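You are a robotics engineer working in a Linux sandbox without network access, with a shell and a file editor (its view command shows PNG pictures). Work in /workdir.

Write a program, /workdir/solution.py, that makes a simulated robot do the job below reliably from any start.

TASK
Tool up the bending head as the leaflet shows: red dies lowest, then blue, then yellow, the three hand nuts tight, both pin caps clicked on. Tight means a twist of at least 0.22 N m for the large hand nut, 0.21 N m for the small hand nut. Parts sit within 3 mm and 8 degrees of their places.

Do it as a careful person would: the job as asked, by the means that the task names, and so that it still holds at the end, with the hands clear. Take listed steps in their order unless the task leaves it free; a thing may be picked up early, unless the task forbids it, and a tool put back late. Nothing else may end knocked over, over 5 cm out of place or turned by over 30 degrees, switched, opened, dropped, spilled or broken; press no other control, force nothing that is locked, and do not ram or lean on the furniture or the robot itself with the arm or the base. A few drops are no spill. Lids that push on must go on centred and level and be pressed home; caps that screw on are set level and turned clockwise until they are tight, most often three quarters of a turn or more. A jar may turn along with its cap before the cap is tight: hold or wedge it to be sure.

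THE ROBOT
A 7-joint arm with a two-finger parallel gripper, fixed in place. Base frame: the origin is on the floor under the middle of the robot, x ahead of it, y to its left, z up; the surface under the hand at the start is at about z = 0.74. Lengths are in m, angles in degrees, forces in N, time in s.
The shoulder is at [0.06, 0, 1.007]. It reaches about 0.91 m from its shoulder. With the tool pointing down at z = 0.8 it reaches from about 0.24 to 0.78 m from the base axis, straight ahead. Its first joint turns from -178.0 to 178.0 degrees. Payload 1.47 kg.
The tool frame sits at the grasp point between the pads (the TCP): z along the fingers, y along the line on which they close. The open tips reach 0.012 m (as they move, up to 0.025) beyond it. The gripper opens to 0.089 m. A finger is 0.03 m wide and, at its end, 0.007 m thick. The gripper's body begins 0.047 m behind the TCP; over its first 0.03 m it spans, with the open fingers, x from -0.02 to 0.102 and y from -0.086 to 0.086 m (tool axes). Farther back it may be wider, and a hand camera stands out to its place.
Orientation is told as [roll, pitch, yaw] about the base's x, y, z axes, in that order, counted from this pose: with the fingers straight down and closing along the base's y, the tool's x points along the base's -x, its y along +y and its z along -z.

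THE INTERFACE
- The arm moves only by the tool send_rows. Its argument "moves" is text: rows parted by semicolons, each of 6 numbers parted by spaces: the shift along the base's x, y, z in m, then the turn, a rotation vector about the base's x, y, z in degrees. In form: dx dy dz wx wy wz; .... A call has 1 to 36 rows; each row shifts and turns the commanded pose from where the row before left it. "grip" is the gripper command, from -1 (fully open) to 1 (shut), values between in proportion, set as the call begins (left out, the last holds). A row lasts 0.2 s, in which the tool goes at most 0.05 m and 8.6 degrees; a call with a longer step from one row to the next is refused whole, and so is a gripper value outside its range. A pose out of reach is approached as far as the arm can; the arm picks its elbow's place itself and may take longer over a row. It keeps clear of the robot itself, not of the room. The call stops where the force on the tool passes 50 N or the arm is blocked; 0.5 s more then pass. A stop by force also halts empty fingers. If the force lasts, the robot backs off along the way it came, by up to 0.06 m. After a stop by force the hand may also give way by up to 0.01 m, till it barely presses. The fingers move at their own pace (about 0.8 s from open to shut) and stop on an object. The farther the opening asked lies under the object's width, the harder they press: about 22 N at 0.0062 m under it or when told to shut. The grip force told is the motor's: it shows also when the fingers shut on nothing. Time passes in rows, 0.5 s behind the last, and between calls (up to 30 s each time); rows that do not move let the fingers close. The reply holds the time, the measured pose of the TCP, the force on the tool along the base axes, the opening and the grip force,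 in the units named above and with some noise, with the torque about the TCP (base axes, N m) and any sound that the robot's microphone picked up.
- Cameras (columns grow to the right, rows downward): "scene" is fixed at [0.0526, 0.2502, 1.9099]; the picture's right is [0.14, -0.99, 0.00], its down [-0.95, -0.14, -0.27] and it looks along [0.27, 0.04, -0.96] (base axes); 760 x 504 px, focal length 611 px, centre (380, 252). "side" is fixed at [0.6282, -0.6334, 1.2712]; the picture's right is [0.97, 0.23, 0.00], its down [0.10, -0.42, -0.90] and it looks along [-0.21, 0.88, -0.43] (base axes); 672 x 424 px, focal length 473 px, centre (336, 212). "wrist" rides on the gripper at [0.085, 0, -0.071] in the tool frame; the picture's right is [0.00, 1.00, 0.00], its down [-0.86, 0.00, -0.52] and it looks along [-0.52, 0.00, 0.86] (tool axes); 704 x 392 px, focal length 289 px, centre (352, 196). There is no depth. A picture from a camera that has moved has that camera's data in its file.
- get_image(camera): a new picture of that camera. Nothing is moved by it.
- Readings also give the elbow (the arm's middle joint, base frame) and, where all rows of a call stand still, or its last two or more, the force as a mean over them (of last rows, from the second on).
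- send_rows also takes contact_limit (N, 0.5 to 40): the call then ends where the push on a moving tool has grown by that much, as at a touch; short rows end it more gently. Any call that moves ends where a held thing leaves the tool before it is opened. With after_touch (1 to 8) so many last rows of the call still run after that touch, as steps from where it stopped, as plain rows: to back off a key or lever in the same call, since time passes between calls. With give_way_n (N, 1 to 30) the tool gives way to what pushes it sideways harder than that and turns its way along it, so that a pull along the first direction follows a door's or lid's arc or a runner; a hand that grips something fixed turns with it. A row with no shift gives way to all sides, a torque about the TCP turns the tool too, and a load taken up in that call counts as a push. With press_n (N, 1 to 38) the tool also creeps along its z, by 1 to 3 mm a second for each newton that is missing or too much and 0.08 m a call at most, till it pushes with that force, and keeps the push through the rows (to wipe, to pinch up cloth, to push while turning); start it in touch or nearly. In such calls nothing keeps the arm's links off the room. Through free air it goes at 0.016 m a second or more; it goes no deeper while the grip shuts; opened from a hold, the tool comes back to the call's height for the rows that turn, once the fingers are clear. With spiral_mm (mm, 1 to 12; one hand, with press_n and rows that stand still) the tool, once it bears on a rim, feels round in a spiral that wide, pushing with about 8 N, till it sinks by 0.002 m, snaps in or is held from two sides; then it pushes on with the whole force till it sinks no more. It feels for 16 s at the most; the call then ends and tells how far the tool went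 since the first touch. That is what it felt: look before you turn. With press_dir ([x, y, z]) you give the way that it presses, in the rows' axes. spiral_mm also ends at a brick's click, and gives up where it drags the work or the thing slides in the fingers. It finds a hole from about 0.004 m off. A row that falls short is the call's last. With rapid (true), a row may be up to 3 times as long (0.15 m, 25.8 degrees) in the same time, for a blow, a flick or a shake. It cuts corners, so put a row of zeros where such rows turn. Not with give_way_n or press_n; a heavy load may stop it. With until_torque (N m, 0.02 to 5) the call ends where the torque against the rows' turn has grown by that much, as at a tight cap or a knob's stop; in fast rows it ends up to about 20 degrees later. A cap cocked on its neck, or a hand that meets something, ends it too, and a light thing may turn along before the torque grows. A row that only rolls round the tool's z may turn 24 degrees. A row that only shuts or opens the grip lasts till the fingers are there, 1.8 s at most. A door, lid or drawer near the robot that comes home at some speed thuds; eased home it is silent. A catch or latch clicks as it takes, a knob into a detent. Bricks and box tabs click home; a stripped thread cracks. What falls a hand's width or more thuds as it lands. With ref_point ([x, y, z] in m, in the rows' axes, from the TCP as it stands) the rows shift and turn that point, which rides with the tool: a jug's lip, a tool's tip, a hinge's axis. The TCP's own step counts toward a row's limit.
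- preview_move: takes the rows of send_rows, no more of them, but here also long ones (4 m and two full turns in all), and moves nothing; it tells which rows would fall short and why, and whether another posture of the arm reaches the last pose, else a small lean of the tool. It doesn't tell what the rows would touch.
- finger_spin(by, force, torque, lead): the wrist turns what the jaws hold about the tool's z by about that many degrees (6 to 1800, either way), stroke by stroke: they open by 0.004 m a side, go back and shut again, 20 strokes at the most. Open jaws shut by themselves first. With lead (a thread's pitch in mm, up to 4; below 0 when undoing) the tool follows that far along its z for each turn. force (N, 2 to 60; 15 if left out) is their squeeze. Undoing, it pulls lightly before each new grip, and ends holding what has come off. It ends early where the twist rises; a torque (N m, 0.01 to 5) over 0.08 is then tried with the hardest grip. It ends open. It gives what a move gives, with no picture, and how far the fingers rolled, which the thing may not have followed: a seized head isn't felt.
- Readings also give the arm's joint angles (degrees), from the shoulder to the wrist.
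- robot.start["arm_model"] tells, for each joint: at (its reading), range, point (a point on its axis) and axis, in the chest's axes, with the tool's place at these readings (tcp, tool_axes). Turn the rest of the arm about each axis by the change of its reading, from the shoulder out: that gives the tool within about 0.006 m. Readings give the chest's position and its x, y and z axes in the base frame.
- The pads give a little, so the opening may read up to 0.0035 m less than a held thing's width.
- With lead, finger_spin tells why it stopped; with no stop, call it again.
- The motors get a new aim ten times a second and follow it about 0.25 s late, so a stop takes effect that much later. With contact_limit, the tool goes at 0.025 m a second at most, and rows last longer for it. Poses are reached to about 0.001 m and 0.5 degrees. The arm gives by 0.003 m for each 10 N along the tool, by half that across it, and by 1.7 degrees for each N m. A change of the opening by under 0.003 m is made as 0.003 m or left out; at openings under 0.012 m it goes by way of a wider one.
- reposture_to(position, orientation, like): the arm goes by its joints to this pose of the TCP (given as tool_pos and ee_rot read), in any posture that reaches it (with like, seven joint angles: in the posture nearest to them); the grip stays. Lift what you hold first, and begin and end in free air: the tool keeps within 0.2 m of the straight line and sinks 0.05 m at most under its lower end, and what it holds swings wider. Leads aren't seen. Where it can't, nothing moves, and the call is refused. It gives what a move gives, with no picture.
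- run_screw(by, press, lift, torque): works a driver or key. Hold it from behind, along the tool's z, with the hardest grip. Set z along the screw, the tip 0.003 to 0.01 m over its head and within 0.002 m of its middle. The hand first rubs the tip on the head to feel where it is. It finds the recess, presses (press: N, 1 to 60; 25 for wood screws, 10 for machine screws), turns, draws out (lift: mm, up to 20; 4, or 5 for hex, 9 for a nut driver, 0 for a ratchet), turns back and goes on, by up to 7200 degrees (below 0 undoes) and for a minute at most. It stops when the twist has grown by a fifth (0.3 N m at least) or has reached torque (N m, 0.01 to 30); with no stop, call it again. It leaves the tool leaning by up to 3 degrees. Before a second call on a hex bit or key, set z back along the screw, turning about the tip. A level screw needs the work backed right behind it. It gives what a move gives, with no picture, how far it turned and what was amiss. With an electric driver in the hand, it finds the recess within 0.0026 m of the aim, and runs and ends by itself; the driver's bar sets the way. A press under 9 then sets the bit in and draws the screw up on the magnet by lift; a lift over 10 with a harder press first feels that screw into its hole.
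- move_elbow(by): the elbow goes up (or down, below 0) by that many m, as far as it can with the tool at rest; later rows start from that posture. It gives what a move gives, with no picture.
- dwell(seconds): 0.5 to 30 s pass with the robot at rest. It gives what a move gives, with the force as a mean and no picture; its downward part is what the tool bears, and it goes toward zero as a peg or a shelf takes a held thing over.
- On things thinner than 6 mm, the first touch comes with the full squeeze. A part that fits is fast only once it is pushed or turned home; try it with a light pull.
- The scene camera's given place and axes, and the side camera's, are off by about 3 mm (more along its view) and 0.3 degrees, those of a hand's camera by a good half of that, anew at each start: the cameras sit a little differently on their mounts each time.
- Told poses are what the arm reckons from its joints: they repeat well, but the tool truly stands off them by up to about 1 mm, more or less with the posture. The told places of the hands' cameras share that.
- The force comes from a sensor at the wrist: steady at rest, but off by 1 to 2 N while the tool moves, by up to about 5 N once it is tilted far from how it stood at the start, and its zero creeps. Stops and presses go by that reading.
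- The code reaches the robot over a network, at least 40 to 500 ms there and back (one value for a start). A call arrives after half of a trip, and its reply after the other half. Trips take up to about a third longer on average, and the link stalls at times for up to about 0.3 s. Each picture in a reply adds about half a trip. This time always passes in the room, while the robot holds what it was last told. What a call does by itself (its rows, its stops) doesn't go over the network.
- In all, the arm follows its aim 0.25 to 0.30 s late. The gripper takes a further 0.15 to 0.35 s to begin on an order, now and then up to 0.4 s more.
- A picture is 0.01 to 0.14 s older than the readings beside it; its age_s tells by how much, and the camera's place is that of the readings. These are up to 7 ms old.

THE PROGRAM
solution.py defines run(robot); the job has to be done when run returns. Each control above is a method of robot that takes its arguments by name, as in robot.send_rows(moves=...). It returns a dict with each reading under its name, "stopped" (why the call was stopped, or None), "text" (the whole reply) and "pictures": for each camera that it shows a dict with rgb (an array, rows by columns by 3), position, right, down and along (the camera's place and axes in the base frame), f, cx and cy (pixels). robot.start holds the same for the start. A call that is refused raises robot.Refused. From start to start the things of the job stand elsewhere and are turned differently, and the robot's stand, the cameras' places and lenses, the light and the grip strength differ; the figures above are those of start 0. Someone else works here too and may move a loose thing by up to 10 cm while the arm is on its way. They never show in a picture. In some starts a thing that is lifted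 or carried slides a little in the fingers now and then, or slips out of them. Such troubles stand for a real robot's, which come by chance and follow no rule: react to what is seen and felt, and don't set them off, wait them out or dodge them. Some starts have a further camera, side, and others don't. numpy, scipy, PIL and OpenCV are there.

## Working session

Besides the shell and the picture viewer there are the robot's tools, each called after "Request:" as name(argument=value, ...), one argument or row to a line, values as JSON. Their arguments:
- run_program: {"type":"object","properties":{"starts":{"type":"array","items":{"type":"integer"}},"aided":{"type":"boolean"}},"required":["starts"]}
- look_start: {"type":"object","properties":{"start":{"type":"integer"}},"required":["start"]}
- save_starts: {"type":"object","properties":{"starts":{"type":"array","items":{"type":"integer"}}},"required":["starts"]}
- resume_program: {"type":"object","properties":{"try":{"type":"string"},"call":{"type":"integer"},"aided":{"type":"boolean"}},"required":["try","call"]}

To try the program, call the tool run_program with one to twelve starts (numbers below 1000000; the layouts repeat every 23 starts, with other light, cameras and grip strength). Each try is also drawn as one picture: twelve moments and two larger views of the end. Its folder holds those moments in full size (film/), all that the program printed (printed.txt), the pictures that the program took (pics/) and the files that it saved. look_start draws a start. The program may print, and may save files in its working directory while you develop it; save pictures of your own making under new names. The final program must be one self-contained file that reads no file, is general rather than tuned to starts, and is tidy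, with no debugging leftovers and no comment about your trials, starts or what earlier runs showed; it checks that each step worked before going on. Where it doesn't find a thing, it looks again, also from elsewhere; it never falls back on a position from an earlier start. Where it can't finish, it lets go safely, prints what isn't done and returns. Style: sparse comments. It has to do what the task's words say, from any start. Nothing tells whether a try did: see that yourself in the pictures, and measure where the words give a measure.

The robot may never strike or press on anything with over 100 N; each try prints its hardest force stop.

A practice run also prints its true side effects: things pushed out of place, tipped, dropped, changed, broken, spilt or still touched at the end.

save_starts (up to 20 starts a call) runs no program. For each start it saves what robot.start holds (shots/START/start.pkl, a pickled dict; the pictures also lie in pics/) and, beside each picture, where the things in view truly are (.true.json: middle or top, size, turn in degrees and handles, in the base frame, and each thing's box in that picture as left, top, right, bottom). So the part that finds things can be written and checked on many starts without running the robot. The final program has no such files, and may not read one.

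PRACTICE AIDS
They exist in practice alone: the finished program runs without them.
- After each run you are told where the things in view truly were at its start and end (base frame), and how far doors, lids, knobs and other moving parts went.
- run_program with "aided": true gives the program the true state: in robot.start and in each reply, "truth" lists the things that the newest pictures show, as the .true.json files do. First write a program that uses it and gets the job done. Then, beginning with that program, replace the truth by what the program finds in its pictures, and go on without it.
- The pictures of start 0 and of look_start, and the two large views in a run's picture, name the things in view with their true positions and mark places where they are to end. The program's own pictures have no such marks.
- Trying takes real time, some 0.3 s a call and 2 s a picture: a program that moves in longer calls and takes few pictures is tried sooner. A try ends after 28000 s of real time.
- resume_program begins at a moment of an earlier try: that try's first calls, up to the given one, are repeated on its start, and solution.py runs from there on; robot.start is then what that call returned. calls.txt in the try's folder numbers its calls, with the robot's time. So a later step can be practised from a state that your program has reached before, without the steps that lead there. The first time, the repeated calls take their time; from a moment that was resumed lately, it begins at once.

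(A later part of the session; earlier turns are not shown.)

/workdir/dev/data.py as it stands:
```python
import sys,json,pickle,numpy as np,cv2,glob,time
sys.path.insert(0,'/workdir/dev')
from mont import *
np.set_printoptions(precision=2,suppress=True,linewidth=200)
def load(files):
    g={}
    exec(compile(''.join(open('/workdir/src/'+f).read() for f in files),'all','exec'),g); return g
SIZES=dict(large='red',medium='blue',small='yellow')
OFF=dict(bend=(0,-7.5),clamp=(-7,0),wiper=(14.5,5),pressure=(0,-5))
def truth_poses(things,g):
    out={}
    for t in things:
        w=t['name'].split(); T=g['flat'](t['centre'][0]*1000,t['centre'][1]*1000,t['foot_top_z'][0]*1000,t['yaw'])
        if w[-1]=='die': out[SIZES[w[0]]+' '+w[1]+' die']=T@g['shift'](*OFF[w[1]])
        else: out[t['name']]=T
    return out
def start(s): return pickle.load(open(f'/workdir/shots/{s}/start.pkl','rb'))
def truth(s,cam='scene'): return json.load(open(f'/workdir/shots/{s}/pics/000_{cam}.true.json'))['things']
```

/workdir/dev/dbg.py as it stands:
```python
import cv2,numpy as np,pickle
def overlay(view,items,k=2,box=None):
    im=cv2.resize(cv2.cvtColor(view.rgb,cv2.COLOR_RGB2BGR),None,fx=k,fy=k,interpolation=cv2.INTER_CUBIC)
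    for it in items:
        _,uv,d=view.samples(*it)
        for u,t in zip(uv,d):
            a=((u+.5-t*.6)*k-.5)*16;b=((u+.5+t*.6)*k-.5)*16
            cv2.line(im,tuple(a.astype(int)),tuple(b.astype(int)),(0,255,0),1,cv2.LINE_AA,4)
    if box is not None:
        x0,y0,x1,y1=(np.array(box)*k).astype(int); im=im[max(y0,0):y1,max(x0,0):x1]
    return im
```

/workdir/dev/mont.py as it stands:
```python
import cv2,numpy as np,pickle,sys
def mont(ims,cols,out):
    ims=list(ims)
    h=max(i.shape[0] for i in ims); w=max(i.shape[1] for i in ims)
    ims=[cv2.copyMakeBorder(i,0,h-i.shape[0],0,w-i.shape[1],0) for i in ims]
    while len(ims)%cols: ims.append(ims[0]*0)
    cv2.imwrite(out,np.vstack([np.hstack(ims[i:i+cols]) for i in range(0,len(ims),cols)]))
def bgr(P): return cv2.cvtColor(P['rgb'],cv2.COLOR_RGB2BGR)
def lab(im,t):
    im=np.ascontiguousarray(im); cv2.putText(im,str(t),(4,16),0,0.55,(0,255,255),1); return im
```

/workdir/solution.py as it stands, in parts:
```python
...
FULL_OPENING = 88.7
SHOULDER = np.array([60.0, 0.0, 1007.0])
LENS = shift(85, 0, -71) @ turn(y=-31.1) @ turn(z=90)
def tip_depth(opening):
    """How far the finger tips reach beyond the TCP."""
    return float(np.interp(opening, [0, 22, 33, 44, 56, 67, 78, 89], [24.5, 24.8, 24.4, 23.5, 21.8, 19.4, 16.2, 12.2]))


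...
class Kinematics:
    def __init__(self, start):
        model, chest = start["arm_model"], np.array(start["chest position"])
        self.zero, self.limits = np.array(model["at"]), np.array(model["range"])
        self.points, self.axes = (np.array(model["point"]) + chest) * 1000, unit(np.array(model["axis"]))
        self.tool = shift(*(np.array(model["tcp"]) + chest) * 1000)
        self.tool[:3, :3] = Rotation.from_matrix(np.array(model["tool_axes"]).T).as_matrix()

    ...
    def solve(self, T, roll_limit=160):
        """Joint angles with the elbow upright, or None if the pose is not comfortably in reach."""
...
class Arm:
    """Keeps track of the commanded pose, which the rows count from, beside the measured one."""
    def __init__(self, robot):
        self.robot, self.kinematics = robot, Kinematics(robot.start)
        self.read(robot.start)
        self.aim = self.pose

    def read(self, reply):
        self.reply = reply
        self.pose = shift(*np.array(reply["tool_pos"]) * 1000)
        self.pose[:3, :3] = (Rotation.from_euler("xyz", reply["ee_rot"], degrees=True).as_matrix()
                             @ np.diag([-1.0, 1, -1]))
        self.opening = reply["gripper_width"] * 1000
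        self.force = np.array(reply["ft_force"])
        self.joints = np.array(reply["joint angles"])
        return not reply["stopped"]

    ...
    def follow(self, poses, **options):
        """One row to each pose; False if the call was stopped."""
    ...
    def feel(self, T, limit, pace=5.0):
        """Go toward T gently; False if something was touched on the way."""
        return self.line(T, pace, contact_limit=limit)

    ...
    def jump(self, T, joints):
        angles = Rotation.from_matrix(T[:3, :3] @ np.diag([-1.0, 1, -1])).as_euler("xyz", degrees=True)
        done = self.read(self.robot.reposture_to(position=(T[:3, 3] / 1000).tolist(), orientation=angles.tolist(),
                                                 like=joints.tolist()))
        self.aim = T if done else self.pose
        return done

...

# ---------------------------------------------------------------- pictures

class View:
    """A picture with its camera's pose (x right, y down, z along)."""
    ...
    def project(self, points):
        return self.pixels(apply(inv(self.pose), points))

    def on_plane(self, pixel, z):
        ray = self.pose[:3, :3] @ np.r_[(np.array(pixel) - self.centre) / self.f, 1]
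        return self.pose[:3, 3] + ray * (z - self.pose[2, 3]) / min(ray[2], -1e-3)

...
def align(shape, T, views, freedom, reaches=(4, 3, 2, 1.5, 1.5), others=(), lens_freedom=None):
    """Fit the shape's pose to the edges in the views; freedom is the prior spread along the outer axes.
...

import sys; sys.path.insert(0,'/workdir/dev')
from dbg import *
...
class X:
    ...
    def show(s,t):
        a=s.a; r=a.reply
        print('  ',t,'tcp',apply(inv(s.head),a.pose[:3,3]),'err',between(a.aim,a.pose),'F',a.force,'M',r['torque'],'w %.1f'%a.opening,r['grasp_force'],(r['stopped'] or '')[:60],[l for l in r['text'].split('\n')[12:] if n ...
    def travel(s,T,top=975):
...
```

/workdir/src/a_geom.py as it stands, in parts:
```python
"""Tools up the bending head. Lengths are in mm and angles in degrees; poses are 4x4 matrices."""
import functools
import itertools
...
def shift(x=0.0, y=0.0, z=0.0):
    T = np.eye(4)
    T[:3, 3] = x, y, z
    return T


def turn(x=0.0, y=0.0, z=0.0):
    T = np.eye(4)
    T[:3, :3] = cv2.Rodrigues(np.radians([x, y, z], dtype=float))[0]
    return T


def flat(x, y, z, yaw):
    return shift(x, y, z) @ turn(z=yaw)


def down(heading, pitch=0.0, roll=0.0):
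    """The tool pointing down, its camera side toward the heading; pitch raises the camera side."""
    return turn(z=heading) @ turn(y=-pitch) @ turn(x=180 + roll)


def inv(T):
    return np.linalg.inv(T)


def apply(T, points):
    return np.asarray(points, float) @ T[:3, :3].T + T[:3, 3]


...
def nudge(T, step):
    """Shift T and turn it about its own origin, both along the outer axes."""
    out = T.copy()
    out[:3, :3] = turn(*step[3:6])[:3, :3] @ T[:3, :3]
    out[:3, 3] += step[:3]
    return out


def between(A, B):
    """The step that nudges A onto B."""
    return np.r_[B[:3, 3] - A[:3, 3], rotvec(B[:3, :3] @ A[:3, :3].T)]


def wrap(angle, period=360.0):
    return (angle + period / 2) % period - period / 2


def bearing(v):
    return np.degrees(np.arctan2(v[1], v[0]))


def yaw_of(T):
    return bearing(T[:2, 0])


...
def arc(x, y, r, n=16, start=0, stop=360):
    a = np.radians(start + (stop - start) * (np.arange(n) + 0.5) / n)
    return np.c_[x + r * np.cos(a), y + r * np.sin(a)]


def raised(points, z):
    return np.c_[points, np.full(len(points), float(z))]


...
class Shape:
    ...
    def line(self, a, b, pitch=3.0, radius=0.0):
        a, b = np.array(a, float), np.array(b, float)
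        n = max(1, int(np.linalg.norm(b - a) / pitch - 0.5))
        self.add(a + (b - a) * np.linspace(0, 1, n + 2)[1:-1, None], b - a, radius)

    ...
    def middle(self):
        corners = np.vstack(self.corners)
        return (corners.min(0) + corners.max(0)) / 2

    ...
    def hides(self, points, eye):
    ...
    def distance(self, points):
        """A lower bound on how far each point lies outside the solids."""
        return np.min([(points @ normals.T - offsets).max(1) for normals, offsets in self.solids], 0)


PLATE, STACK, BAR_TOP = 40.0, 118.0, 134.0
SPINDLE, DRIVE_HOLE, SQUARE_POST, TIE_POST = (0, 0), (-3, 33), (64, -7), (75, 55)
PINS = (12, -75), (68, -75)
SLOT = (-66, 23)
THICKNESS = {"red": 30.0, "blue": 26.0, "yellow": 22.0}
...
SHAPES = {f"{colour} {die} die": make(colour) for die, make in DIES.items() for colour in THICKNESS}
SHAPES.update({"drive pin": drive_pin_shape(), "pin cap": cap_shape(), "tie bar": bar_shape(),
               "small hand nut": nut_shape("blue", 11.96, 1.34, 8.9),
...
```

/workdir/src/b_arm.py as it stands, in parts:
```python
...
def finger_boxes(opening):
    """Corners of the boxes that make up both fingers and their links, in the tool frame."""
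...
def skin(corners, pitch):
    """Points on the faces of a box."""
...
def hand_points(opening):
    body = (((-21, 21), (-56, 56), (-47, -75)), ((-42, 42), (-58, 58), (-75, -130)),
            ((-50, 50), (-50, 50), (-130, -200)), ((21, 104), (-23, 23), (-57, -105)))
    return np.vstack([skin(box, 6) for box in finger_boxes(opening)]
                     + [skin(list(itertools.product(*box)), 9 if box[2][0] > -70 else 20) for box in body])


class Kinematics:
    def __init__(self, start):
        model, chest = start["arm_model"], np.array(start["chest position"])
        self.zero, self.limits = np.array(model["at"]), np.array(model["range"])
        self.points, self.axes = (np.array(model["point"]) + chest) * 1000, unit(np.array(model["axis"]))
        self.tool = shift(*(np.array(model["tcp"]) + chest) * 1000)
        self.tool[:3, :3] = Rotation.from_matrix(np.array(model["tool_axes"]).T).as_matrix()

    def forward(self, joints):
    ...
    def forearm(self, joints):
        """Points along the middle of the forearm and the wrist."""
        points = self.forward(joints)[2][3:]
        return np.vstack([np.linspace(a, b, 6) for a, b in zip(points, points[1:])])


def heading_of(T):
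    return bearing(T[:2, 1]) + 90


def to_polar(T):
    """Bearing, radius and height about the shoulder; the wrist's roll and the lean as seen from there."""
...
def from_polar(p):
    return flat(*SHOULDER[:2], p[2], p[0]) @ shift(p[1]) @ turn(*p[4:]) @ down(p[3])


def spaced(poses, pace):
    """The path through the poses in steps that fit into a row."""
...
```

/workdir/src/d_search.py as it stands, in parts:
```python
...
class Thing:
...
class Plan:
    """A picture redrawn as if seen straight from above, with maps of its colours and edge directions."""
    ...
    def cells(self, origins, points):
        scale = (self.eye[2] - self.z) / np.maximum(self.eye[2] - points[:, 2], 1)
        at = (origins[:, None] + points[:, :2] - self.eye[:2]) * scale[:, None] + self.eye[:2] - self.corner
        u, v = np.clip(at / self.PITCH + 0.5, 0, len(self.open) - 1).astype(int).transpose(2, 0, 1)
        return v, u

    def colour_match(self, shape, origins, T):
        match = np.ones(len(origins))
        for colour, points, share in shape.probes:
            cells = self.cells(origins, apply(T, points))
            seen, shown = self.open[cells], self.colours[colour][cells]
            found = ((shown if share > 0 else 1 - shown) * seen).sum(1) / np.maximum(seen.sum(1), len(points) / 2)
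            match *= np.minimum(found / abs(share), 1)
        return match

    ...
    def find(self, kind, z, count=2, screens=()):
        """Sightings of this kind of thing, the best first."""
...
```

```bash
cd /workdir && cat > src/e_parts.py <<'EOF'


# ---------------------------------------------------------------- grips and seats

Grip = collections.namedtuple("Grip", "pose width cost direct")
Step = collections.namedtuple("Step", "kind seat rim top")


def sides(kind):
    """Ways to take a part: middle, headings, width, top, depth, play along the pads, and if it can be fitted so."""
    around, h = range(0, 360, 30), THICKNESS.get(kind.split()[0])
    if "bend" in kind:
        return [((0, 4), (90, 270), 56, h, 15, 0, True), ((0, 0), (115, 135, 295, 315), 56, h, 24, 0, False),
                ((-5, 8), (0, 180), 72, h, 19, 0, False)]
    if "clamp" in kind:
        return [((18.5, 0), (0, 180), 42, h, 15, 0, True), ((7, 0), (90, 270), 46, h, 18, 0, False)]
    if "wiper" in kind:
        return [((0, -5), (0, 180), 32, h, 15, 8, True)]
    if "pressure" in kind:
        return [((0, 5), (0, 180), 32, h, 14, 30, True)]
    return {"tie bar": [((x, 0), (0, 180), 28, 16, 10, 25, True) for x in (-9, 9)],
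            "drive pin": [((0, 0), around, 18, 107.5, 17, 0, True)],
            "pin cap": [((0, 0), around, 18.5, 18, 12, 0, True)],
            "small hand nut": [((0, 0), around[::2], 25, 26.5, 11, 0, True)],
            "large hand nut": [((0, 0), around[::2], 35.5, 26.5, 11, 0, True)]}[kind]


@functools.cache
def grips(kind):
    """Tool poses in the part's frame, the plainest first. Leaning ones serve to fetch a part to a better place."""
    found = []
    for (x, y), headings, width, top, depth, play, direct in sides(kind):
        rolls = (0, 7, -7, 14, -14, 21, -21, 28, -28) if play or "clamp" in kind else (0,)
        pitches = (0, 8, -8, 16, -16, 24, -24, 32, 40, 48, 56)
        for heading, pitch, roll, slide in itertools.product(headings, pitches, rolls, {0, play, -play}):
            up, over = np.abs(np.sin(np.radians([pitch, roll])))
            z = max(top - depth + 5 * up, 2.5 + 15 * up + (width / 2 + 12) * over)
            if z + width / 2 * over - 15 * up > top - 5:
                continue
            pose = (flat(x, y, z, heading) @ shift(slide + 12 * up * np.sign(pitch)) @ down(0, pitch, roll)
                    @ shift(z=-tip_depth(width)))
            plain = kind == "drive pin" or direct and not (pitch or roll or slide)
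            found.append(Grip(pose, width, abs(pitch) + 2.5 * abs(roll) + 0.6 * abs(slide) + 50 * (not plain), plain))
    return sorted(found, key=lambda grip: grip.cost)


def leaflet_steps():
    """The parts in order with their seats on the head; they meet their guide at rim and are free above top."""
    def stack(die, place, rim, top):
        floors = PLATE + np.cumsum([0, *THICKNESS.values()])
        return [Step(f"{colour} {die} die", shift(*place, z), rim, top) for colour, z in zip(THICKNESS, floors)]

    return [*stack("bend", SPINDLE, 131.5, 145),
            Step("drive pin", shift(*DRIVE_HOLE, STACK - 86.5), STACK, STACK),
            *stack("clamp", SLOT, 120.5, 121),
            *stack("wiper", SQUARE_POST, 117, 128),
            *stack("pressure", np.mean(PINS, 0), 132.5, 134),
            *[Step("pin cap", shift(*pin, STACK), 132.5, 134) for pin in PINS],
            Step("small hand nut", shift(*SQUARE_POST, STACK), 127.5, 128),
            Step("tie bar", flat(*np.array(TIE_POST) / 2, STACK, bearing(TIE_POST)), 131.5, 145),
            *[Step("large hand nut", shift(*post, BAR_TOP), 144.5, 145) for post in (SPINDLE, TIE_POST)]]


def gap(points, things):
    """How near the points come to any of the things."""
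    least = 100.0
    for thing in things:
        near = points[np.hypot(*(points[:, :2] - thing.middle[:2]).T) < thing.shape.radius + 65]
        if len(near):
            least = min(least, thing.distance(near).min())
    return least


def overlap(a, b):
    return any(one.distance(np.r_[other.middle[:2], one.pose[2, 3] + 6][None])[0] < min(other.shape.radius, 12) - 3
               for one, other in ((a, b), (b, a)))
EOF
sed -i 's/^import functools/import collections\nimport functools/' src/a_geom.py
cat > src/f_bench.py <<'EOF'


# ---------------------------------------------------------------- looking and moving

class Setback(Exception):
    """Something went wrong that a fresh try at the step may put right."""


class Failure(Exception):
    """The job cannot go on."""


class Bench:
    """What is known of the bench, and moves that keep clear of it."""

    def __init__(self, robot):
        self.robot, self.arm = robot, Arm(robot)
        self.solve = self.arm.kinematics.solve
        self.lens, self.table = np.eye(4), 740.0
        self.head = None
        self.fixed, self.fitted, self.loose = [], [], []
        self.column = Thing("column", shift(*SHOULDER[:2], 700))
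        self.wanted = {step.kind for step in leaflet_steps()}
        self.held = None
        self.ground = np.zeros((0, 2))

    def view(self, camera="wrist"):
        picture = self.robot.get_image(camera=camera)["pictures"][camera]
        if camera != "wrist":
            return View(picture)
        view = View(picture, self.arm.opening)
        view.pose = view.pose @ self.lens
        return view

    def obstacles(self, but=None):
        loose = [thing for thing in self.loose if thing is not but]
        stands = [Thing("stand", shift(z=-5) @ thing.pose) for thing in self.loose if thing.kind == "drive pin"]
        return [self.column, *self.fixed, *self.fitted, *loose, *stands]

    def clearance(self, T, opening, things):
        hand = apply(T, hand_points(round(opening)))
        return min(gap(hand, things), hand[:, 2].min() - self.table + 1.5)

    def posture(self, T):
        """The joint angles for this pose, if it is in reach with the forearm clear of tall things."""
        joints = self.solve(T)
        if joints is not None and gap(self.arm.kinematics.forearm(joints), self.fixed + self.fitted) > 58:
            return joints
        return None

    def headroom(self, T, things):
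        """How far to raise this pose so that the hand and its load pass over everything."""
        points = apply(T, hand_points(round(self.arm.opening)))
        if self.held:
            points = np.vstack([points, apply(T @ self.held.pose, self.held.shape.hull)])
        lift = max(0.0, self.table + 60 - points[:, 2].min())
        while lift < 330 and gap(points + (0, 0, lift), things) < 14:
            lift += 10
        return lift

    def within_reach(self, polar):
        for _ in range(20):
            if self.solve(from_polar(polar), 180) is not None:
                break
            polar = polar + np.eye(6)[1] * 6 * np.sign(480 - polar[1])
        return from_polar(polar)

    def travel(self, goal):
        """Swing round the shoulder to the goal, as high as the things on the way call for."""
        arm = self.arm
        a, b = to_polar(arm.aim), to_polar(goal)
        b[0] = a[0] + wrap(b[0] - a[0])
        a[3] = wrap(a[3] + arm.joints[6]) - arm.joints[6]
        n = int(max(np.abs(b - a) / (3, 30, 60, 7, 7, 7))) + 1
        way = np.linspace(a, b, n + 1)
        tall = [thing for thing in self.obstacles() if thing.shape.middle[2] > 25 or thing in self.fitted]
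        tall.remove(self.column)
        needs = way[:, 2] + [self.headroom(from_polar(p), tall) for p in way]
        needs = np.max(needs - 20 * np.maximum(np.abs(np.arange(n + 1)[:, None] - np.arange(n + 1)) - 1, 0), 1)
        way[:, 2] = np.minimum(np.maximum.accumulate(needs), np.maximum.accumulate(needs[::-1])[::-1])
        path = spaced([arm.aim, *map(self.within_reach, way), goal], 36)
        if not arm.follow(path + [goal] * 2):
            raise Setback("the move was stopped: " + str(arm.reply["stopped"]))

    def lookout(self, target, distance, heading, pitch):
        """The tool pose whose camera looks at the target."""
        T = down(heading, pitch)
        return shift(*(target - apply(T @ LENS, (0, -0.08 * distance, distance)))) @ T

    def look_over(self, target, distance):
        """A view of the target from above, or from as near to above as the arm gets."""
        side = bearing(target[:2] - SHOULDER[:2])
        for farther, pitch in itertools.product((0, 60, 120), (31, 20, 42, 8, 54, -5, 66)):
            T = self.lookout(target, distance + farther, side, pitch)
            if self.posture(T) is not None and self.clearance(T, self.arm.opening, self.obstacles()) > 30:
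                self.travel(T)
                return self.view()
        return None

    def find_head(self):
        arm = self.arm
        side = to_polar(arm.aim)[0]
        for swing in (0, 45, -45, 85, -85):
            T = from_polar(np.array([side + swing, 470, 1130, 0, 0, -25]))
            if not arm.jump(T, self.solve(T)):
                raise Failure("the arm was stopped on its way to look")
            views = [self.view(camera) for camera in ("scene", "wrist")]
            plans = [Plan(view, view.on_plane(view.centre, self.table + 25), 750) for view in views]
            heads = [head for plan in plans for head in plan.find("head", self.table)]
            self.head = max(heads, key=lambda head: head.score, default=None)
            if self.head and self.head.score > 0.45:
                self.fixed = [self.head]
                self.find_leaflet(plans)
                return
        raise Failure("the bending head was not found")

    def find_leaflet(self, plans):
        leaflets = [thing for thing in self.fixed if thing.kind == "leaflet"]
        leaflets += [thing for plan in plans for thing in plan.find("leaflet", self.table) if thing.score > 0.4]
        self.fixed = [self.head, *sorted(leaflets, key=lambda thing: -thing.score)[:1]]

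    def calibrate(self):
        """Fit the head and the hand camera's mount together, from views all round."""
        head = self.head
        view = self.look_over(apply(head.pose, (0, 60, 0)), 400)
        if view:
            plan = Plan(view, apply(head.pose, (0, 100, 25)), 400)
            head.pose = max(plan.find("head", self.table) + [Thing("head", head.pose, 0.3)], key=lambda t: t.score).pose
            self.find_leaflet([plan])
        views = []
        for heading, pitch in ((90, 28), (140, -12), (185, 0), (150, 25), (90, 0), (35, 22), (-5, 0)):
            T = self.lookout(apply(head.pose, (5, 0, 90)), 215, yaw_of(head.pose) + heading, pitch)
            if self.posture(T) is not None and self.clearance(T, self.arm.opening, self.fixed) > 12:
                self.travel(T)
                views.append(self.view())
        head.pose, share, step = align(head.shape, head.pose, views, (8, 8, 8, 0, 0, 2), (12, 8, 5, 3, 2, 1.5, 1.5),
                                       lens_freedom=(2, 2, 3, 0.3, 0.3, 0.3))
        if len(views) < 3 or share < 0.5:
            raise Failure("the bending head could not be measured")
        self.lens, self.table = nudge(np.eye(4), step), head.pose[2, 3]
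        self.ground = apply(head.pose, head.shape.corners[0])[:, :2]

    def may_lie(self, thing):
        x, y, _ = apply(inv(self.head.pose), thing.middle)
        return (abs(x) < 700 and abs(y) < 420 and gap(thing.middle[None], [self.column]) > 50
                and not any(overlap(thing, other) for other in self.fixed))

    def take_in(self, view, centre, reach):
        """Bring the list of loose things up to date from a view; returns those that it shows."""
        plan = Plan(view, np.r_[centre[:2], self.table + 25], reach)
        screens = self.fixed + self.fitted
        seen = [thing for kind in sorted(self.wanted)
                for thing in plan.find(kind, self.table + 5 * (kind == "drive pin"), 3 + 2 * ("dark" in SHAPES[kind].probes[0]), screens)
                if thing.score > 0.5 and self.may_lie(thing)]
        unseen = [thing for thing in self.loose if not plan.shows(thing, screens + self.loose)]
        self.loose = []
        for thing in sorted(seen + unseen, key=lambda t: -t.score - 0.004 * t.shape.radius + 0.2 * (t in unseen)):
            stands = [other for other in self.obstacles() if other.kind == "stand" and thing.kind != "drive pin"]
            if not any(overlap(thing, other) for other in self.loose + stands):
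                self.loose.append(thing)
        return [thing for thing in self.loose if thing in seen]

    def survey(self, kind=None):
        """Look over the whole bench, or until a thing of this kind shows."""
        places = [(-380, 100), (-380, -130), (0, -190), (380, -130), (380, 100), (0, 130)]
        for place in places:
            target = apply(self.head.pose, (*place, 0))
            view = self.look_over(target, 340)
            if view:
                self.take_in(view, target, 340)
            if any(thing.kind == kind for thing in self.loose):
                return

    def locate(self, kind):
        if not any(thing.kind == kind for thing in self.loose):
            self.survey(kind)
        if not any(thing.kind == kind for thing in self.loose):
            self.take_in(self.view("scene"), self.head.middle, 700)
        found = [thing for thing in self.loose if thing.kind == kind]
        if not found:
            raise Setback(f"the {kind} was not found")
        return max(found, key=lambda thing: thing.score)
EOF
python3 - <<'EOF'
p='/workdir/src/d_search.py'; s=open(p).read()
s=s.replace('''    def colour_match(''','''    def shows(self, thing, screens):
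        """Whether all of the thing would be in plain sight."""
        corners = apply(thing.pose, thing.shape.points[thing.shape.top_samples])
        hidden = [screen.hides(corners, self.eye).any() for screen in screens if screen is not thing]
        return self.open[self.cells(np.zeros((1, 2)), corners)].all() and not any(hidden)

    def colour_match(''')
open(p,'w').write(s)
EOF
cat > src/g_job.py <<'EOF'


# ---------------------------------------------------------------- the job

RELEASE = 6.0
STANDOFF = 70.0


class Job(Bench):
    def __init__(self, robot):
        super().__init__(robot)
        self.steps = leaflet_steps()
        self.width = 0.0

    def fitting(self, step, hold, width):
        """For a part held so: its goal and how far above that the hand must let go, or None if it can't be done."""
        folds, options = min(SHAPES[step.kind].folds, 12), []
        for k in range(folds):
            goal = self.head.pose @ step.seat @ turn(z=360 * k / folds)
            end = goal @ inv(hold)
            options.append((abs(wrap(to_polar(end)[3])), goal, end))
        for _, goal, end in sorted(options, key=lambda option: option[0]):
            if self.posture(end) is None or self.posture(shift(z=step.top + 15 - step.seat[2, 3]) @ end) is None:
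                continue
            for short in range(0, 38 if step.seat[2, 3] < 100 and "die" in step.kind else 1, 2):
                if self.clearance(shift(z=short) @ end, width + RELEASE, [self.head, *self.fitted]) > 1:
                    return goal, short
        return None

    def choose_grip(self, thing, step):
        """The best grip that has room, with the opening to come in with."""
        things, best = self.obstacles(but=thing), (np.inf, None, None)
        for grip in grips(thing.kind):
            if grip.cost >= best[0]:
                break
            T = thing.pose @ grip.pose
            joints = self.posture(T)
            if joints is None or self.posture(self.lifted(T, thing)) is None:
                continue
            cost = grip.cost + 0.03 * abs(joints[6]) + 0.02 * np.linalg.norm(between(self.arm.aim, T)[3:])
            if cost >= best[0]:
                continue
            room, spare = max((min(3, *(self.clearance(T @ shift(z=-back), grip.width + spare, things)
                                        for back in (0, 20, 45))), spare) for spare in (12, 7))
            if room < 1.5:
                continue
            cost += 4 * (3 - room) + 12 - spare
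            if grip.direct:
                fitting = step and self.fitting(step, inv(grip.pose), grip.width)
                if not fitting and thing.kind == "drive pin":
                    continue
                cost += 0.3 * fitting[1] if fitting else 50
                grip = grip._replace(direct=bool(fitting))
            if cost < best[0]:
                best = cost, grip, grip.width + spare
        return best[1:]

    @staticmethod
    def lifted(T, thing):
        return shift(z=45 if thing.kind == "drive pin" else 15) @ T

    def pick(self, thing, step):
        """Look at the thing from close by and lift it; returns the grip taken."""
        arm, seen_from = self.arm, None
        for _ in range(4):
            grip, opening = self.choose_grip(thing, step)
            if grip:
                T = thing.pose @ grip.pose
                standoff = T @ shift(z=-STANDOFF)
                if seen_from is not None and np.linalg.norm(between(seen_from, standoff)) < 25:
                    break
                if self.solve(standoff) is None:
                    standoff = self.within_reach(to_polar(standoff))
                arm.grip(opening)
                self.travel(standoff)
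                view, seen_from = self.view(), T @ shift(z=-STANDOFF)
            elif seen_from is None:
                view, seen_from = self.look_over(thing.middle, 200), arm.aim
            else:
                return None
            self.loose.remove(thing)
            seen = [other for other in self.take_in(view, thing.middle, 200) if other.kind == thing.kind] if view else []
            if not seen:
                raise Setback(f"the {thing.kind} is not where it was")
            thing = min(seen, key=lambda other: np.linalg.norm(other.middle - thing.middle) - 200 * other.score)
        else:
            raise Setback(f"the {thing.kind} keeps changing its place")
        if abs(arm.opening - opening) > 3:
            arm.grip(opening)
        if not (arm.line(T @ shift(z=-38)) and arm.feel(T, 6)):
            arm.line(standoff)
            raise Setback(f"the hand touched something on its way to the {thing.kind}")
        arm.grip(0)
        if abs(arm.opening - grip.width) > (2.5 if grip.direct else 9):
            arm.grip(opening)
            arm.line(standoff)
            raise Setback(f"the {thing.kind} was not gripped")
        self.loose.remove(thing)
        self.ground = np.vstack([self.ground, thing.middle[:2]])
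        hold = inv(arm.pose) @ thing.pose
        hold[1, 3] = inv(grip.pose)[1, 3]
        self.held, self.width = Thing(thing.kind, hold), arm.opening
        if thing.kind == "drive pin":
            self.fixed.append(Thing("stand", shift(z=-5) @ thing.pose))
        arm.line(self.lifted(arm.aim, thing), 8)
        self.check_hold()
        return grip

    def check_hold(self):
        if self.arm.opening < self.width - 8:
            raise Setback(f"the {self.held.kind} slipped out of the hand")

    def free_places(self, near):
        """Places among those where things have lain, so surely on the bench, the nearest and roomiest first."""
        known = np.vstack([self.ground, *(thing.middle[:2] for thing in self.loose)])
        outline = cv2.convexHull(known.astype(np.float32))
        places, things = [], self.obstacles()
        for x, y in itertools.product(range(-480, 481, 20), range(-280, 241, 20)):
            place = apply(self.head.pose, (x, y, 0))
            radius = np.linalg.norm(place[:2] - SHOULDER[:2])
            if 330 < radius < 670 and cv2.pointPolygonTest(outline, tuple(place[:2]), True) > 25:
                room = min(gap(place[None] + (0, 0, 5), things), 65)
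                places.append((np.linalg.norm(place - near) - 12 * room, place))
        return [place for _, place in sorted(places, key=lambda item: item[0])]

    def set_down(self, step):
        """Put the held part down at a free place from which it can be taken up properly."""
        arm, held = self.arm, self.held
        now = arm.aim @ held.pose
        things = self.obstacles()
        for place, swing in itertools.product(self.free_places(now[:3, 3])[:60], (0, 30, -30, 60, -60, 90, -90, 135, -135)):
            thing = Thing(held.kind, shift(*place) @ turn(z=yaw_of(now) + swing) @ shift(*-held.shape.middle[:2]))
            T = thing.pose @ inv(held.pose)
            if (gap(apply(thing.pose, held.shape.hull), things) < 16 or self.solve(T, 125) is None
                    or self.posture(shift(z=60) @ T) is None
                    or min(gap(apply(T @ shift(z=-back), hand_points(round(self.width + 12))), things) for back in (0, 40)) < 10):
                continue
            grip = step and self.choose_grip(thing, step)[0]
            if not step or grip and grip.direct:
                break
        else:
            raise Failure(f"there is no room to put down the {held.kind}")
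        self.travel(shift(z=60) @ T)
        self.check_hold()
        arm.line(shift(z=14) @ T)
        arm.feel(shift(z=-1) @ T, 4, 2.5)
        self.let_go(10)
        arm.line(arm.aim @ shift(z=-45), 15)
        self.loose.append(thing)

    def let_go(self, spare=RELEASE):
        self.arm.grip(self.width + spare)
        self.held = None

    def take(self, step):
        """Take the step's part, first moving it or a neighbour if it can't be taken properly where it lies."""
        for _ in range(4):
            thing = self.locate(step.kind)
            grip = self.pick(thing, step)
            if grip and grip.direct:
                return
            if grip:
                self.set_down(step)
                continue
            others = [other for other in self.loose if other.kind not in (step.kind, "drive pin")]
            other = min(others, key=lambda t: np.linalg.norm(t.middle - thing.middle) - t.shape.radius, default=None)
            if not (other and np.linalg.norm(other.middle - thing.middle) < 120 and self.pick(other, None)):
                break
            self.set_down(None)
        raise Setback(f"the {step.kind} cannot be gripped")

    def measure_hold(self):
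        """See how the part lies in the fingers."""
        held, tool = self.held, self.arm.pose
        view, expected = self.view(), tool @ held.pose
        spin = 2 * (held.shape.folds < 360)
        T, share, _ = align(held.shape, expected, [view], (2, 2, 2, 3, 3, spin), (10, 6, 3, 2, 1.5, 1.5))
        if np.linalg.norm(between(expected, T)[3:5]) < 1.3:
            level = nudge(T, np.r_[0, 0, 0, between(T, expected)[3:5], 0])
            T, share, _ = align(held.shape, level, [view], (1, 1, 1, 0, 0, spin), (2, 1.5, 1.5))
        held.pose, held.score = inv(tool) @ T, share
        return between(expected, T)

    def lower(self, step, end, short):
        """Feed the part down its guide, feeling round for the way in where it catches; True once it is down."""
        arm, seat = self.arm, step.seat[2, 3]
        rim, low = step.rim - seat, short if short else -1.0
        for radius in (0.9, 1.4, 2.0, 1.2, None):
            heights = [(arm.aim - end)[2, 3]]
            while heights[-1] > low:
                slow = rim - 4 < heights[-1] < rim + 5 or heights[-1] < 4
                heights.append(max(low, heights[-1] - (1.5 if slow else 4.5)))
            done = arm.follow([shift(z=z) @ end for z in heights[1:]], contact_limit=5)
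            self.check_hold()
            left = (arm.pose - end)[2, 3]
            if done or left < short + 1.5:
                return True
            if radius is None:
                return False
            pressed = shift(z=left - 1.2) @ end
            turns = [(radius * min(1, (k + 4) / 12), np.radians(40 * k)) for k in range(19)]
            arm.follow([pressed, *(shift(r * np.cos(a), r * np.sin(a)) @ pressed for r, a in turns), pressed])

    def bring(self, step):
        """Hold the part just over its guide; returns the tool's pose at the seat and how far short to stop."""
        for _ in range(2):
            fitting = self.fitting(step, self.held.pose, self.width)
            if not fitting:
                break
            goal, short = fitting
            self.travel(shift(z=step.top + 15 - step.seat[2, 3]) @ goal @ inv(self.held.pose))
            self.check_hold()
            change = self.measure_hold()
            if self.held.score < 0.5:
                break
            if np.linalg.norm(change) < 3:
                end = goal @ inv(self.held.pose)
                self.arm.line(shift(z=step.top + 4 - step.seat[2, 3]) @ end)
                return end, short
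        raise Setback(f"the {step.kind} has shifted in the hand")

    def withdraw(self):
        hand = apply(self.arm.aim, hand_points(round(self.arm.opening)))
        self.arm.line(shift(z=max(5, self.table + 170 - hand[:, 2].min())) @ self.arm.aim, 15)

    def inspect(self, step):
        """Where the part sits on the head, seen from above; None if it doesn't show near its seat."""
        goal = self.head.pose @ step.seat
        shape, T = SHAPES[step.kind], down(heading_of(self.arm.aim))
        top = apply(goal, shape.middle)
        self.travel(shift(*top[:2], self.table + 205) @ T @ shift(-50))
        view, best = self.view(), Thing(step.kind, goal, 0.0)
        for yaw in np.arange(0, 360 / shape.folds, 12) if 2 < shape.folds < 360 else (0, -6, 6) if "bend" in step.kind else (0,):
            T, share, _ = align(shape, goal @ turn(z=yaw), [view], (1, 1, 2, 0, 0, 4 * (shape.folds < 360)),
                                (6, 4, 2, 1.5, 1.5), [self.head, *self.fitted])
            if share > best.score:
                best = Thing(step.kind, T, share)
        return best

    def square_up(self, step):
        """Pinch a bend die's tab so that its hole lies over the one in the plate."""
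        arm = self.arm
        tab = self.head.pose @ step.seat @ shift(-10, 45, THICKNESS[step.kind.split()[0]])
        for depth in (13, 10, 7, 5):
            T = tab @ shift(z=tip_depth(36) - depth) @ down(90)
            if self.clearance(T, 47, [self.head]) > 0:
                break
        arm.grip(47)
        self.travel(shift(z=self.table + 190 - T[2, 3]) @ T)
        arm.line(shift(z=25) @ T, 15)
        arm.feel(T, 5, 3)
        arm.grip(0)
        arm.grip(43)
        self.withdraw()

    def fit(self, step):
        self.take(step)
        for _ in range(3):
            end, short = self.bring(step)
            if self.lower(step, end, short):
                break
            self.arm.line(shift(z=step.top + 15 - step.seat[2, 3]) @ end, 8)
        else:
            raise Setback(f"the {step.kind} does not go on")
        self.let_go()
        self.withdraw()
        thing = self.inspect(step)
        for _ in range(3):
            if "bend" not in step.kind or abs(between(self.head.pose, thing.pose)[5]) < 0.8:
                break
            self.square_up(step)
            thing = self.inspect(step)
        self.fitted.append(thing)

    def recover(self, step):
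        if self.held and self.arm.opening < self.width - 8:
            self.held = None
        if self.held:
            self.set_down(step)

    def prepare(self):
        self.arm.grip(FULL_OPENING)
        self.find_head()
        self.calibrate()
        self.survey()

    def do(self, step):
        for _ in range(6):
            try:
                self.fit(step)
                self.wanted = {later.kind for later in self.steps[len(self.fitted):]}
                return
            except Setback as setback:
                print(f"Trying again: {setback}.")
                self.recover(step)
        raise Failure(f"the {step.kind} could not be fitted")
EOF
cat > dev/wrap.py <<'EOF'


import sys,pickle,time,traceback; sys.path.insert(0,'/workdir/dev')
from dbg import overlay
np.set_printoptions(precision=2,suppress=True,linewidth=200)
class Proxy:
    def __init__(s,r): s.r=r; s.n=0; s.start=r.start; s.Refused=r.Refused; s.log=open('log.txt','w',buffering=1); s.job=None; s.pics=[]
    def __getattr__(s,name):
        f=getattr(s.r,name)
        def call(**k):
            s.n+=1; r=f(**k)
            if 'tool_pos' in r:
                p=np.array(r['tool_pos'])*1000; j=s.job
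                if j is not None and j.head is not None: p=apply(inv(j.head.pose),p)
                extra=[l for l in r['text'].split('\n') if l and not l.startswith(('time','tool_pos','ee_rot','ft_force','torque','gripper_width','grasp_force','joint','elbow','chest'))]
                print(s.n,'%.1f'%r['time'],sys._getframe(2).f_code.co_name,name,k.get('moves','').count(';')+1,{a:b for a,b in k.items() if a not in('moves','like','position','orientation')},p.round(1),'F',r['ft_force'],'M',r['torque'],'w',round(r['gripper_width']*1000,1),r['grasp_force'],'q',np.round(r['joint angles']).astype(int),extra or '',file=s.log)
            elif 'pictures' in r:
                print(s.n,name,k,file=s.log)
            return r
        return call
def say(*a): print('   #',*a,file=PX.log)
class Dev(Job):
    def view(s,camera='wrist'):
        v=super().view(camera); s.last=v
        PX.pics.append((PX.n,camera,cv2.imencode('.png',v.rgb)[1],v.pose,v.f,v.centre,s.arm.opening,s.arm.pose,s.held and (s.held.kind,s.held.pose))); return v
    def snap(s,things,tag,screens=()):
        v=s.last; im=overlay(v,[(t.shape,t.pose,[o for o in screens if o is not t]) for t in things],1.3)
        for t in things: cv2.putText(im,'%s %.2f'%(''.join(w[0] for w in t.kind.split()),t.score),tuple(np.clip(v.project(t.middle)*1.3+(12,0),-999,9999).astype(int).tolist()),0,.45,(0,255,255),1)
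        cv2.imwrite('%04d_%s.jpg'%(PX.n,tag.replace(' ','_')),im)
    def take_in(s,view,centre,reach):
        t=time.time(); r=super().take_in(view,centre,reach); s.snap(r,'look'); say('look %.1fs'%(time.time()-t),[(''.join(w[0] for w in t.kind.split()),round(float(t.score),2)) for t in r],'known',len(s.loose)); return r
    def calibrate(s):
        h=s.head.pose; super().calibrate(); say('head',s.head.pose[:3,3],yaw_of(s.head.pose),between(h,s.head.pose),'lens',between(np.eye(4),s.lens),[(t.kind,t.score) for t in s.fixed]); s.last.pose=s.last.pose@s.lens; s.snap(s.fixed,'calib')
    def choose_grip(s,thing,step):
        t=time.time(); g,o=super().choose_grip(thing,step)
        if sys._getframe(1).f_code.co_name=='pick': say('grip',thing.kind,apply(inv(s.head.pose),thing.middle).round(),g and (to_polar(thing.pose@g.pose).round(),g.cost,g.direct,o),'%.1fs'%(time.time()-t))
        return g,o
    def measure_hold(s):
        c=super().measure_hold(); R=s.arm.pose[:3,:3].T; say('hold',s.held.kind,'change(tool)',R@c[:3],R@c[3:],'%.2f'%s.held.score); s.snap([Thing(s.held.kind,s.arm.pose@s.held.pose,s.held.score)],'hold '+s.held.kind); return c
    def lower(s,step,end,short):
        n=PX.n; r=super().lower(step,end,short); say('lower',step.kind,'end',apply(inv(s.head.pose),end[:3,3]),'short',short,r,'calls',PX.n-n); return r
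    def inspect(s,step):
        t=super().inspect(step); say('seat',step.kind,between(step.seat,inv(s.head.pose)@t.pose),'%.2f'%t.score); s.snap([t],'seat '+step.kind,[s.head,*s.fitted]); return t
    def dump(s,tag):
        d={k:v for k,v in s.__dict__.items() if k not in('robot','arm','solve','last','steps')}
        enc=lambda v:('T',v.kind,v.pose,v.score) if isinstance(v,Thing) else [enc(x) for x in v] if isinstance(v,list) else v
        a={k:v for k,v in s.arm.__dict__.items() if k not in('robot','kinematics','reply')}
        pickle.dump(({k:enc(v) for k,v in d.items()},a,{k:v for k,v in PX.start0.items() if k!='pictures'},PX.n),open('state_%s.pkl'%tag,'wb')); say('STATE',tag,'call',PX.n)
def revive(robot,path):
    d,a,st,n=pickle.load(open(path,'rb')); PX.start=PX.start0=st; PX.n=n; j=Dev(PX); j.arm.__dict__.update(a)
    dec=lambda v:Thing(*v[1:]) if isinstance(v,tuple) and v[0]=='T' else [dec(x) for x in v] if isinstance(v,list) else v
    j.__dict__.update({k:dec(v) for k,v in d.items()}); j.head=j.fixed[0]; return j
def run(robot):
    global PX
    PX=Proxy(robot); PX.start0=robot.start; t0=time.time()
    try:
        if RESUME: PX.job=j=revive(robot,RESUME)
        else: PX.job=j=Dev(PX); j.prepare()
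        while len(j.fitted)<min(UNTIL,len(j.steps)):
            j.dump(len(j.fitted)); j.do(j.steps[len(j.fitted)])
        j.dump(len(j.fitted))
        if 'extra' in globals(): extra(j)
        print('fitted',len(j.fitted))
    except Exception: print(traceback.format_exc()[-900:])
    finally: pickle.dump(PX.pics,open('pics.pkl','wb')); print('calls',PX.n,'real %.0f s'%(time.time()-t0))
EOF
cat > mk.sh <<'EOF'
#!/bin/bash
# usage: mk.sh UNTIL [RESUME] [extra.py]
cd /workdir; cat src/*.py dev/wrap.py $3 > solution.py
echo "UNTIL=$1; RESUME='$2'" >> solution.py
python3 -c "import ast;ast.parse(open('solution.py').read())"
EOF
chmod +x mk.sh; ./mk.sh 13
```

```text
(no output)
```

```bash
cd /workdir && cat > dev/plan.py <<'EOF'
import sys,os; sys.path.insert(0,'/workdir/dev')
from data import *
g=load(sorted(os.listdir('/workdir/src'))); globals().update(g)
D=pickle.load(open('/workdir/tmp/det.pkl','rb'))
for s in map(int,sys.argv[1:]):
    st=start(s); j=Job(type('R',(),dict(start=st))); d=[Thing(*x) for x in D[s] if x[0]!='stand']
    if not d or d[0].kind!='head': print(s,'no head'); continue
    j.head=d[0]; j.fixed=d[:2]; TP=truth_poses(truth(s),g)
    j.loose=[Thing(k,T) for k,T in TP.items()]
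    for t in sorted(d,key=lambda t:-t.score):
        if t.kind in('pin cap','large hand nut') and t.score>.8 and j.may_lie(t) and not any(overlap(t,o) or np.linalg.norm(t.middle-o.middle)<25 for o in j.obstacles()): j.loose.append(t)
    j.ground=np.array([t.middle[:2] for t in j.loose]); line=''; t0=time.time()
    for step in j.steps:
        c=[t for t in j.loose if t.kind==step.kind]; nm=''.join(w[0] for w in step.kind.split())
        if c:
            t=c[0]; grip,o=j.choose_grip(t,step)
            if not grip: line+=' %s:NONE'%nm
            elif not grip.direct or grip.cost or o-grip.width<10:
                p=to_polar(t.pose@grip.pose); line+=' %s:%s r%.0f c%.0f lean%.0f sp%.0f'%(nm,'D' if grip.direct else 'F',p[1],grip.cost,np.hypot(*p[4:]),o-grip.width)
            if s==0 and grip and grip.direct: line+=' %s short %d'%(nm,j.fitting(step,inv(grip.pose),grip.width)[1])
            j.loose.remove(t)
            if t.kind=='drive pin': j.fixed.append(Thing('stand',t.pose))
        j.fitted.append(Thing(step.kind,j.head.pose@step.seat))
    print(s,line,'%.1fs'%(time.time()-t0))
EOF
python3 dev/plan.py $(seq 0 22)
```

```text
0  rbd short 22 bbd short 0 ybd short 0 dp short 0 rcd short 10 bcd short 0 ycd short 0 rwd short 24 bwd:F r525 c68 lean7 sp12 ywd short 0 rpd short 20 bpd short 0 ypd short 0 pc short 0 pc short 0 shn short 0 tb short 0 lhn short 0 lhn:F r359 c58 lean8 sp12 1.6s
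1  ybd:F r722 c58 lean8 sp12 ycd:F r819 c90 lean40 sp12 bwd:F r373 c63 lean8 sp12 1.0s
2  bbd:F r720 c50 lean0 sp12 ybd:F r740 c58 lean8 sp12 rpd:F r814 c82 lean32 sp12 bpd:F r754 c93 lean16 sp12 pc:F r736 c58 lean8 sp12 tb:F r726 c58 lean8 sp12 0.9s
3 no head
4  ycd:D r418 c0 lean0 sp7 rwd:F r733 c68 lean7 sp12 bpd:F r782 c66 lean16 sp12 ypd:F r738 c58 lean8 sp12 tb:F r852 c90 lean40 sp12 0.9s
5 no head
6  rbd:F r753 c66 lean16 sp12 ybd:F r638 c50 lean0 sp12 0.8s
7  ypd:F r824 c108 lean40 sp12 0.6s
8  rbd:F r638 c0 lean0 sp12 ybd:F r751 c58 lean8 sp12 rwd:F r586 c63 lean8 sp12 bpd:F r777 c82 lean32 sp12 tb:F r734 c58 lean8 sp12 0.9s
9  dp:NONE rcd:F r750 c66 lean16 sp12 shn:F r719 c58 lean8 sp12 tb:F r730 c68 lean7 sp12 lhn:NONE 2.4s
10 no head
11  bbd:F r697 c50 lean0 sp12 rcd:F r841 c90 lean40 sp12 ycd:F r797 c74 lean24 sp12 shn:F r211 c58 lean8 sp12 0.7s
12  rbd:F r645 c0 lean0 sp12 ybd:F r603 c50 lean0 sp12 bcd:F r727 c58 lean8 sp12 bwd:F r743 c58 lean8 sp12 bpd:F r758 c85 lean14 sp12 1.0s
13  bcd:F r770 c66 lean16 sp12 rwd:F r844 c90 lean40 sp12 bpd:F r777 c74 lean24 sp12 tb:NONE 0.5s
14  rcd:F r724 c58 lean8 sp12 0.8s
15  dp:D r746 c16 lean16 sp12 lhn:F r375 c74 lean24 sp12 1.0s
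16  rbd:F r562 c0 lean0 sp12 ybd:F r696 c0 lean0 sp12 ycd:F r782 c66 lean16 sp12 rwd:F r763 c84 lean17 sp12 bwd:NONE pc:F r726 c58 lean8 sp12 lhn:F r447 c66 lean16 sp12 1.0s
17  ybd:F r633 c58 lean8 sp12 rwd:F r745 c58 lean8 sp12 bwd:F r380 c58 lean8 sp12 ypd:F r805 c117 lean35 sp12 1.1s
18  rbd:F r418 c58 lean8 sp12 bcd:F r767 c66 lean16 sp12 ycd:F r713 c50 lean0 sp12 ypd:F r779 c66 lean16 sp12 0.9s
19  rcd:F r746 c66 lean16 sp12 bwd:F r730 c58 lean8 sp12 tb:F r773 c66 lean16 sp12 lhn:F r749 c58 lean8 sp12 0.7s
20  bbd:F r524 c0 lean0 sp12 dp:D r769 c16 lean16 sp12 bcd:F r778 c66 lean16 sp12 ycd:F r724 c58 lean8 sp12 lhn:F r392 c58 lean8 sp12 0.9s
21  bwd:F r619 c71 lean16 sp12 ywd:F r388 c58 lean8 sp12 bpd:F r775 c85 lean14 sp12 1.0s
22  bbd:F r654 c50 lean0 sp12 tb:F r731 c58 lean8 sp12 0.7s
```

```bash
cd /workdir && python3 - <<'EOF'
p='src/b_arm.py'; s=open(p).read()
a=s.index('@functools.cache\ndef hand_points'); b=s.index('class Kinematics')
s=s[:a]+'''@functools.cache
def hand_points(opening):
    """Points all over the fingers, the palm, the camera and the housing."""
    boxes = ((-20, 20), (-50, 50), (-47, -57)), ((21, 104), (-23, 23), (-57, -105))
    rings = (-52, 20, 54), (-77, 21, 56), (-92, 29, 56), (-108, 36, 55), (-125, 40, 50), (-150, 46, 46), (-190, 50, 50)
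    ring = np.sign(arc(0, 0, 1, 40)) * np.abs(arc(0, 0, 1, 40)) ** 0.6
    return np.vstack([*(skin(box, 6) for box in finger_boxes(opening)),
                      *(skin(list(itertools.product(*box)), 8) for box in boxes),
                      *(raised(ring * (x, y), z) for z, x, y in rings)])


'''+s[b:]
open(p,'w').write(s)
EOF
cat >> dev/plan.py <<'EOF'
EOF
python3 - <<'EOF'
p='/workdir/dev/plan.py'; s=open(p).read()
s=s.replace("            if not grip: line+=' %s:NONE'%nm\n","""            if not grip:
                line+=' %s:NONE'%nm
                print(nm,apply(inv(j.head.pose),t.middle))
                n=0
                for gr in grips(t.kind):
                    T=t.pose@gr.pose
                    if j.solve(T) is not None and n<8:
                        n+=1; print('   ',gr.cost,to_polar(T).round(),j.posture(T) is not None,j.posture(j.lifted(T,t)) is not None,[(o.kind,round(j.clearance(T,gr.width+7,[o]),1)) for o in j.obstacles(t) if gap(apply(T,hand_points(round(gr.width+7))),[o])<2],j.clearance(T,gr.width+7,[]),gr.direct and j.fitting(step,inv(gr.pose),gr.width) is not None)
""")
open(p,'w').write(s)
EOF
python3 dev/plan.py 0 9 13 15 16 17 20 21
```

```text
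0  rbd short 22 bbd short 0 ybd short 0 dp short 0 rcd short 10 bcd short 0 ycd short 0 rwd short 24 bwd:F r525 c68 lean7 sp12 ywd short 0 rpd short 20 bpd short 0 ypd short 0 pc short 0 pc short 0 shn short 0 tb short 0 lhn short 0 lhn:F r359 c58 lean8 sp12 1.6s
dp [-383.93   68.09   58.25]
    16.0 [ 83. 780. 861.   5.   1. -16.] True False [] 94.2960588979721 True
    24.0 [ 83. 779. 860. -25. -10. -22.] True True [] 92.98246332147698 False
    24.0 [ 83. 778. 860.   5.   2. -24.] True True [] 92.98246332147698 False
    24.0 [ 82. 779. 860.  36.  14. -20.] True True [] 92.98246332147698 False
    24.0 [ 83. 779. 860. 155. -10. -22.] True True [] 92.98246332147698 False
    24.0 [  82.  779.  860. -144.   14.  -20.] True True [] 92.98246332147698 False
    32.0 [ 83. 777. 859. -25. -13. -29.] True True [] 91.74706452654914 False
    32.0 [ 83. 777. 859.   5.   3. -32.] True True [] 91.74706452654914 False
lhn [  81.71 -120.12   13.25]
    0.0 [ 47. 433. 780. -14.  -0.   0.] False True [('head', np.float64(-1.5)), ('blue wiper die', np.float64(0.7)), ('yellow wiper die', np.float64(-5.6)), ('blue pressure die', np.float64(0.7)), ('yellow pressure die', np.float64(-7.6)), ('pin cap', np.float64(-6.1))] 17.531818181818267 True
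    0.0 [ 47. 433. 780.  46.  -0.  -0.] False True [('head', np.float64(-7.1)), ('blue pressure die', np.float64(0.7)), ('yellow pressure die', np.float64(-7.6)), ('pin cap', np.float64(0.7)), ('pin cap', np.float64(-5.6))] 17.531818181818267 True
    0.0 [ 47. 433. 780. 106.   0.  -0.] False True [('head', np.float64(-7.8)), ('red pressure die', np.float64(-8.3)), ('blue pressure die', np.float64(-11.9)), ('yellow pressure die', np.float64(-1.3)), ('pin cap', np.float64(1.2))] 17.531818181818267 True
    0.0 [  47.  433.  780. -134.    0.    0.] False True [('head', np.float64(-7.1)), ('blue pressure die', np.float64(0.7)), ('yellow pressure die', np.float64(0.7))] 17.531818181818267 True
    0.0 [ 47. 433. 780. -74.  -0.   0.] False True [('head', np.float64(-7.8)), ('red pressure die', np.float64(-8.3)), ('blue pressure die', np.float64(-11.9)), ('yellow pressure die', np.float64(-1.3)), ('pin cap', np.float64(1.2))] 17.531818181818267 True
    58.0 [ 47. 431. 780. -14.  -2.  -8.] True True [('head', np.float64(-3.6)), ('yellow wiper die', np.float64(-4.0)), ('yellow pressure die', np.float64(-8.8)), ('pin cap', np.float64(-6.0))] 16.134911554230143 False
    58.0 [ 47. 435. 780. -14.   2.   8.] False True [('head', np.float64(-3.4)), ('blue wiper die', np.float64(-5.3)), ('yellow wiper die', np.float64(-4.7)), ('blue pressure die', np.float64(-5.5)), ('yellow pressure die', np.float64(-9.6)), ('pin cap', np.float64(-7.6))] 16.134911554230143 False
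    58.0 [ 47. 432. 780.  46.   6.  -6.] True True [('head', np.float64(-7.4)), ('yellow pressure die', np.float64(-10.9)), ('pin cap', np.float64(-0.3)), ('pin cap', np.float64(-6.1))] 16.134911554230143 False
9  dp:NONE rcd:F r750 c66 lean16 sp12 shn:F r719 c58 lean8 sp12 tb:F r730 c68 lean7 sp12 lhn:NONE 3.2s
tb [267.23 165.19   8.  ]
13  bcd:F r770 c66 lean16 sp12 rwd:F r844 c90 lean40 sp12 bpd:F r777 c74 lean24 sp12 tb:NONE 0.6s
15  dp:D r746 c16 lean16 sp12 lhn:F r375 c74 lean24 sp12 1.1s
bwd [168.36 206.13  13.  ]
16  rbd:F r562 c0 lean0 sp12 ybd:F r696 c0 lean0 sp12 ycd:F r782 c66 lean16 sp12 rwd:F r763 c84 lean17 sp12 bwd:NONE pc:F r726 c58 lean8 sp12 lhn:F r449 c58 lean8 sp12 1.1s
17  ybd:F r633 c58 lean8 sp12 rwd:F r745 c58 lean8 sp12 ypd:F r805 c117 lean35 sp12 1.0s
20  bbd:F r524 c0 lean0 sp12 dp:D r769 c16 lean16 sp12 bcd:F r778 c66 lean16 sp12 ycd:F r724 c58 lean8 sp12 lhn:D r393 c0 lean0 sp7 0.8s
21  bwd:F r615 c55 lean0 sp12 ywd:F r388 c58 lean8 sp12 bpd:F r775 c85 lean14 sp12 0.8s
```

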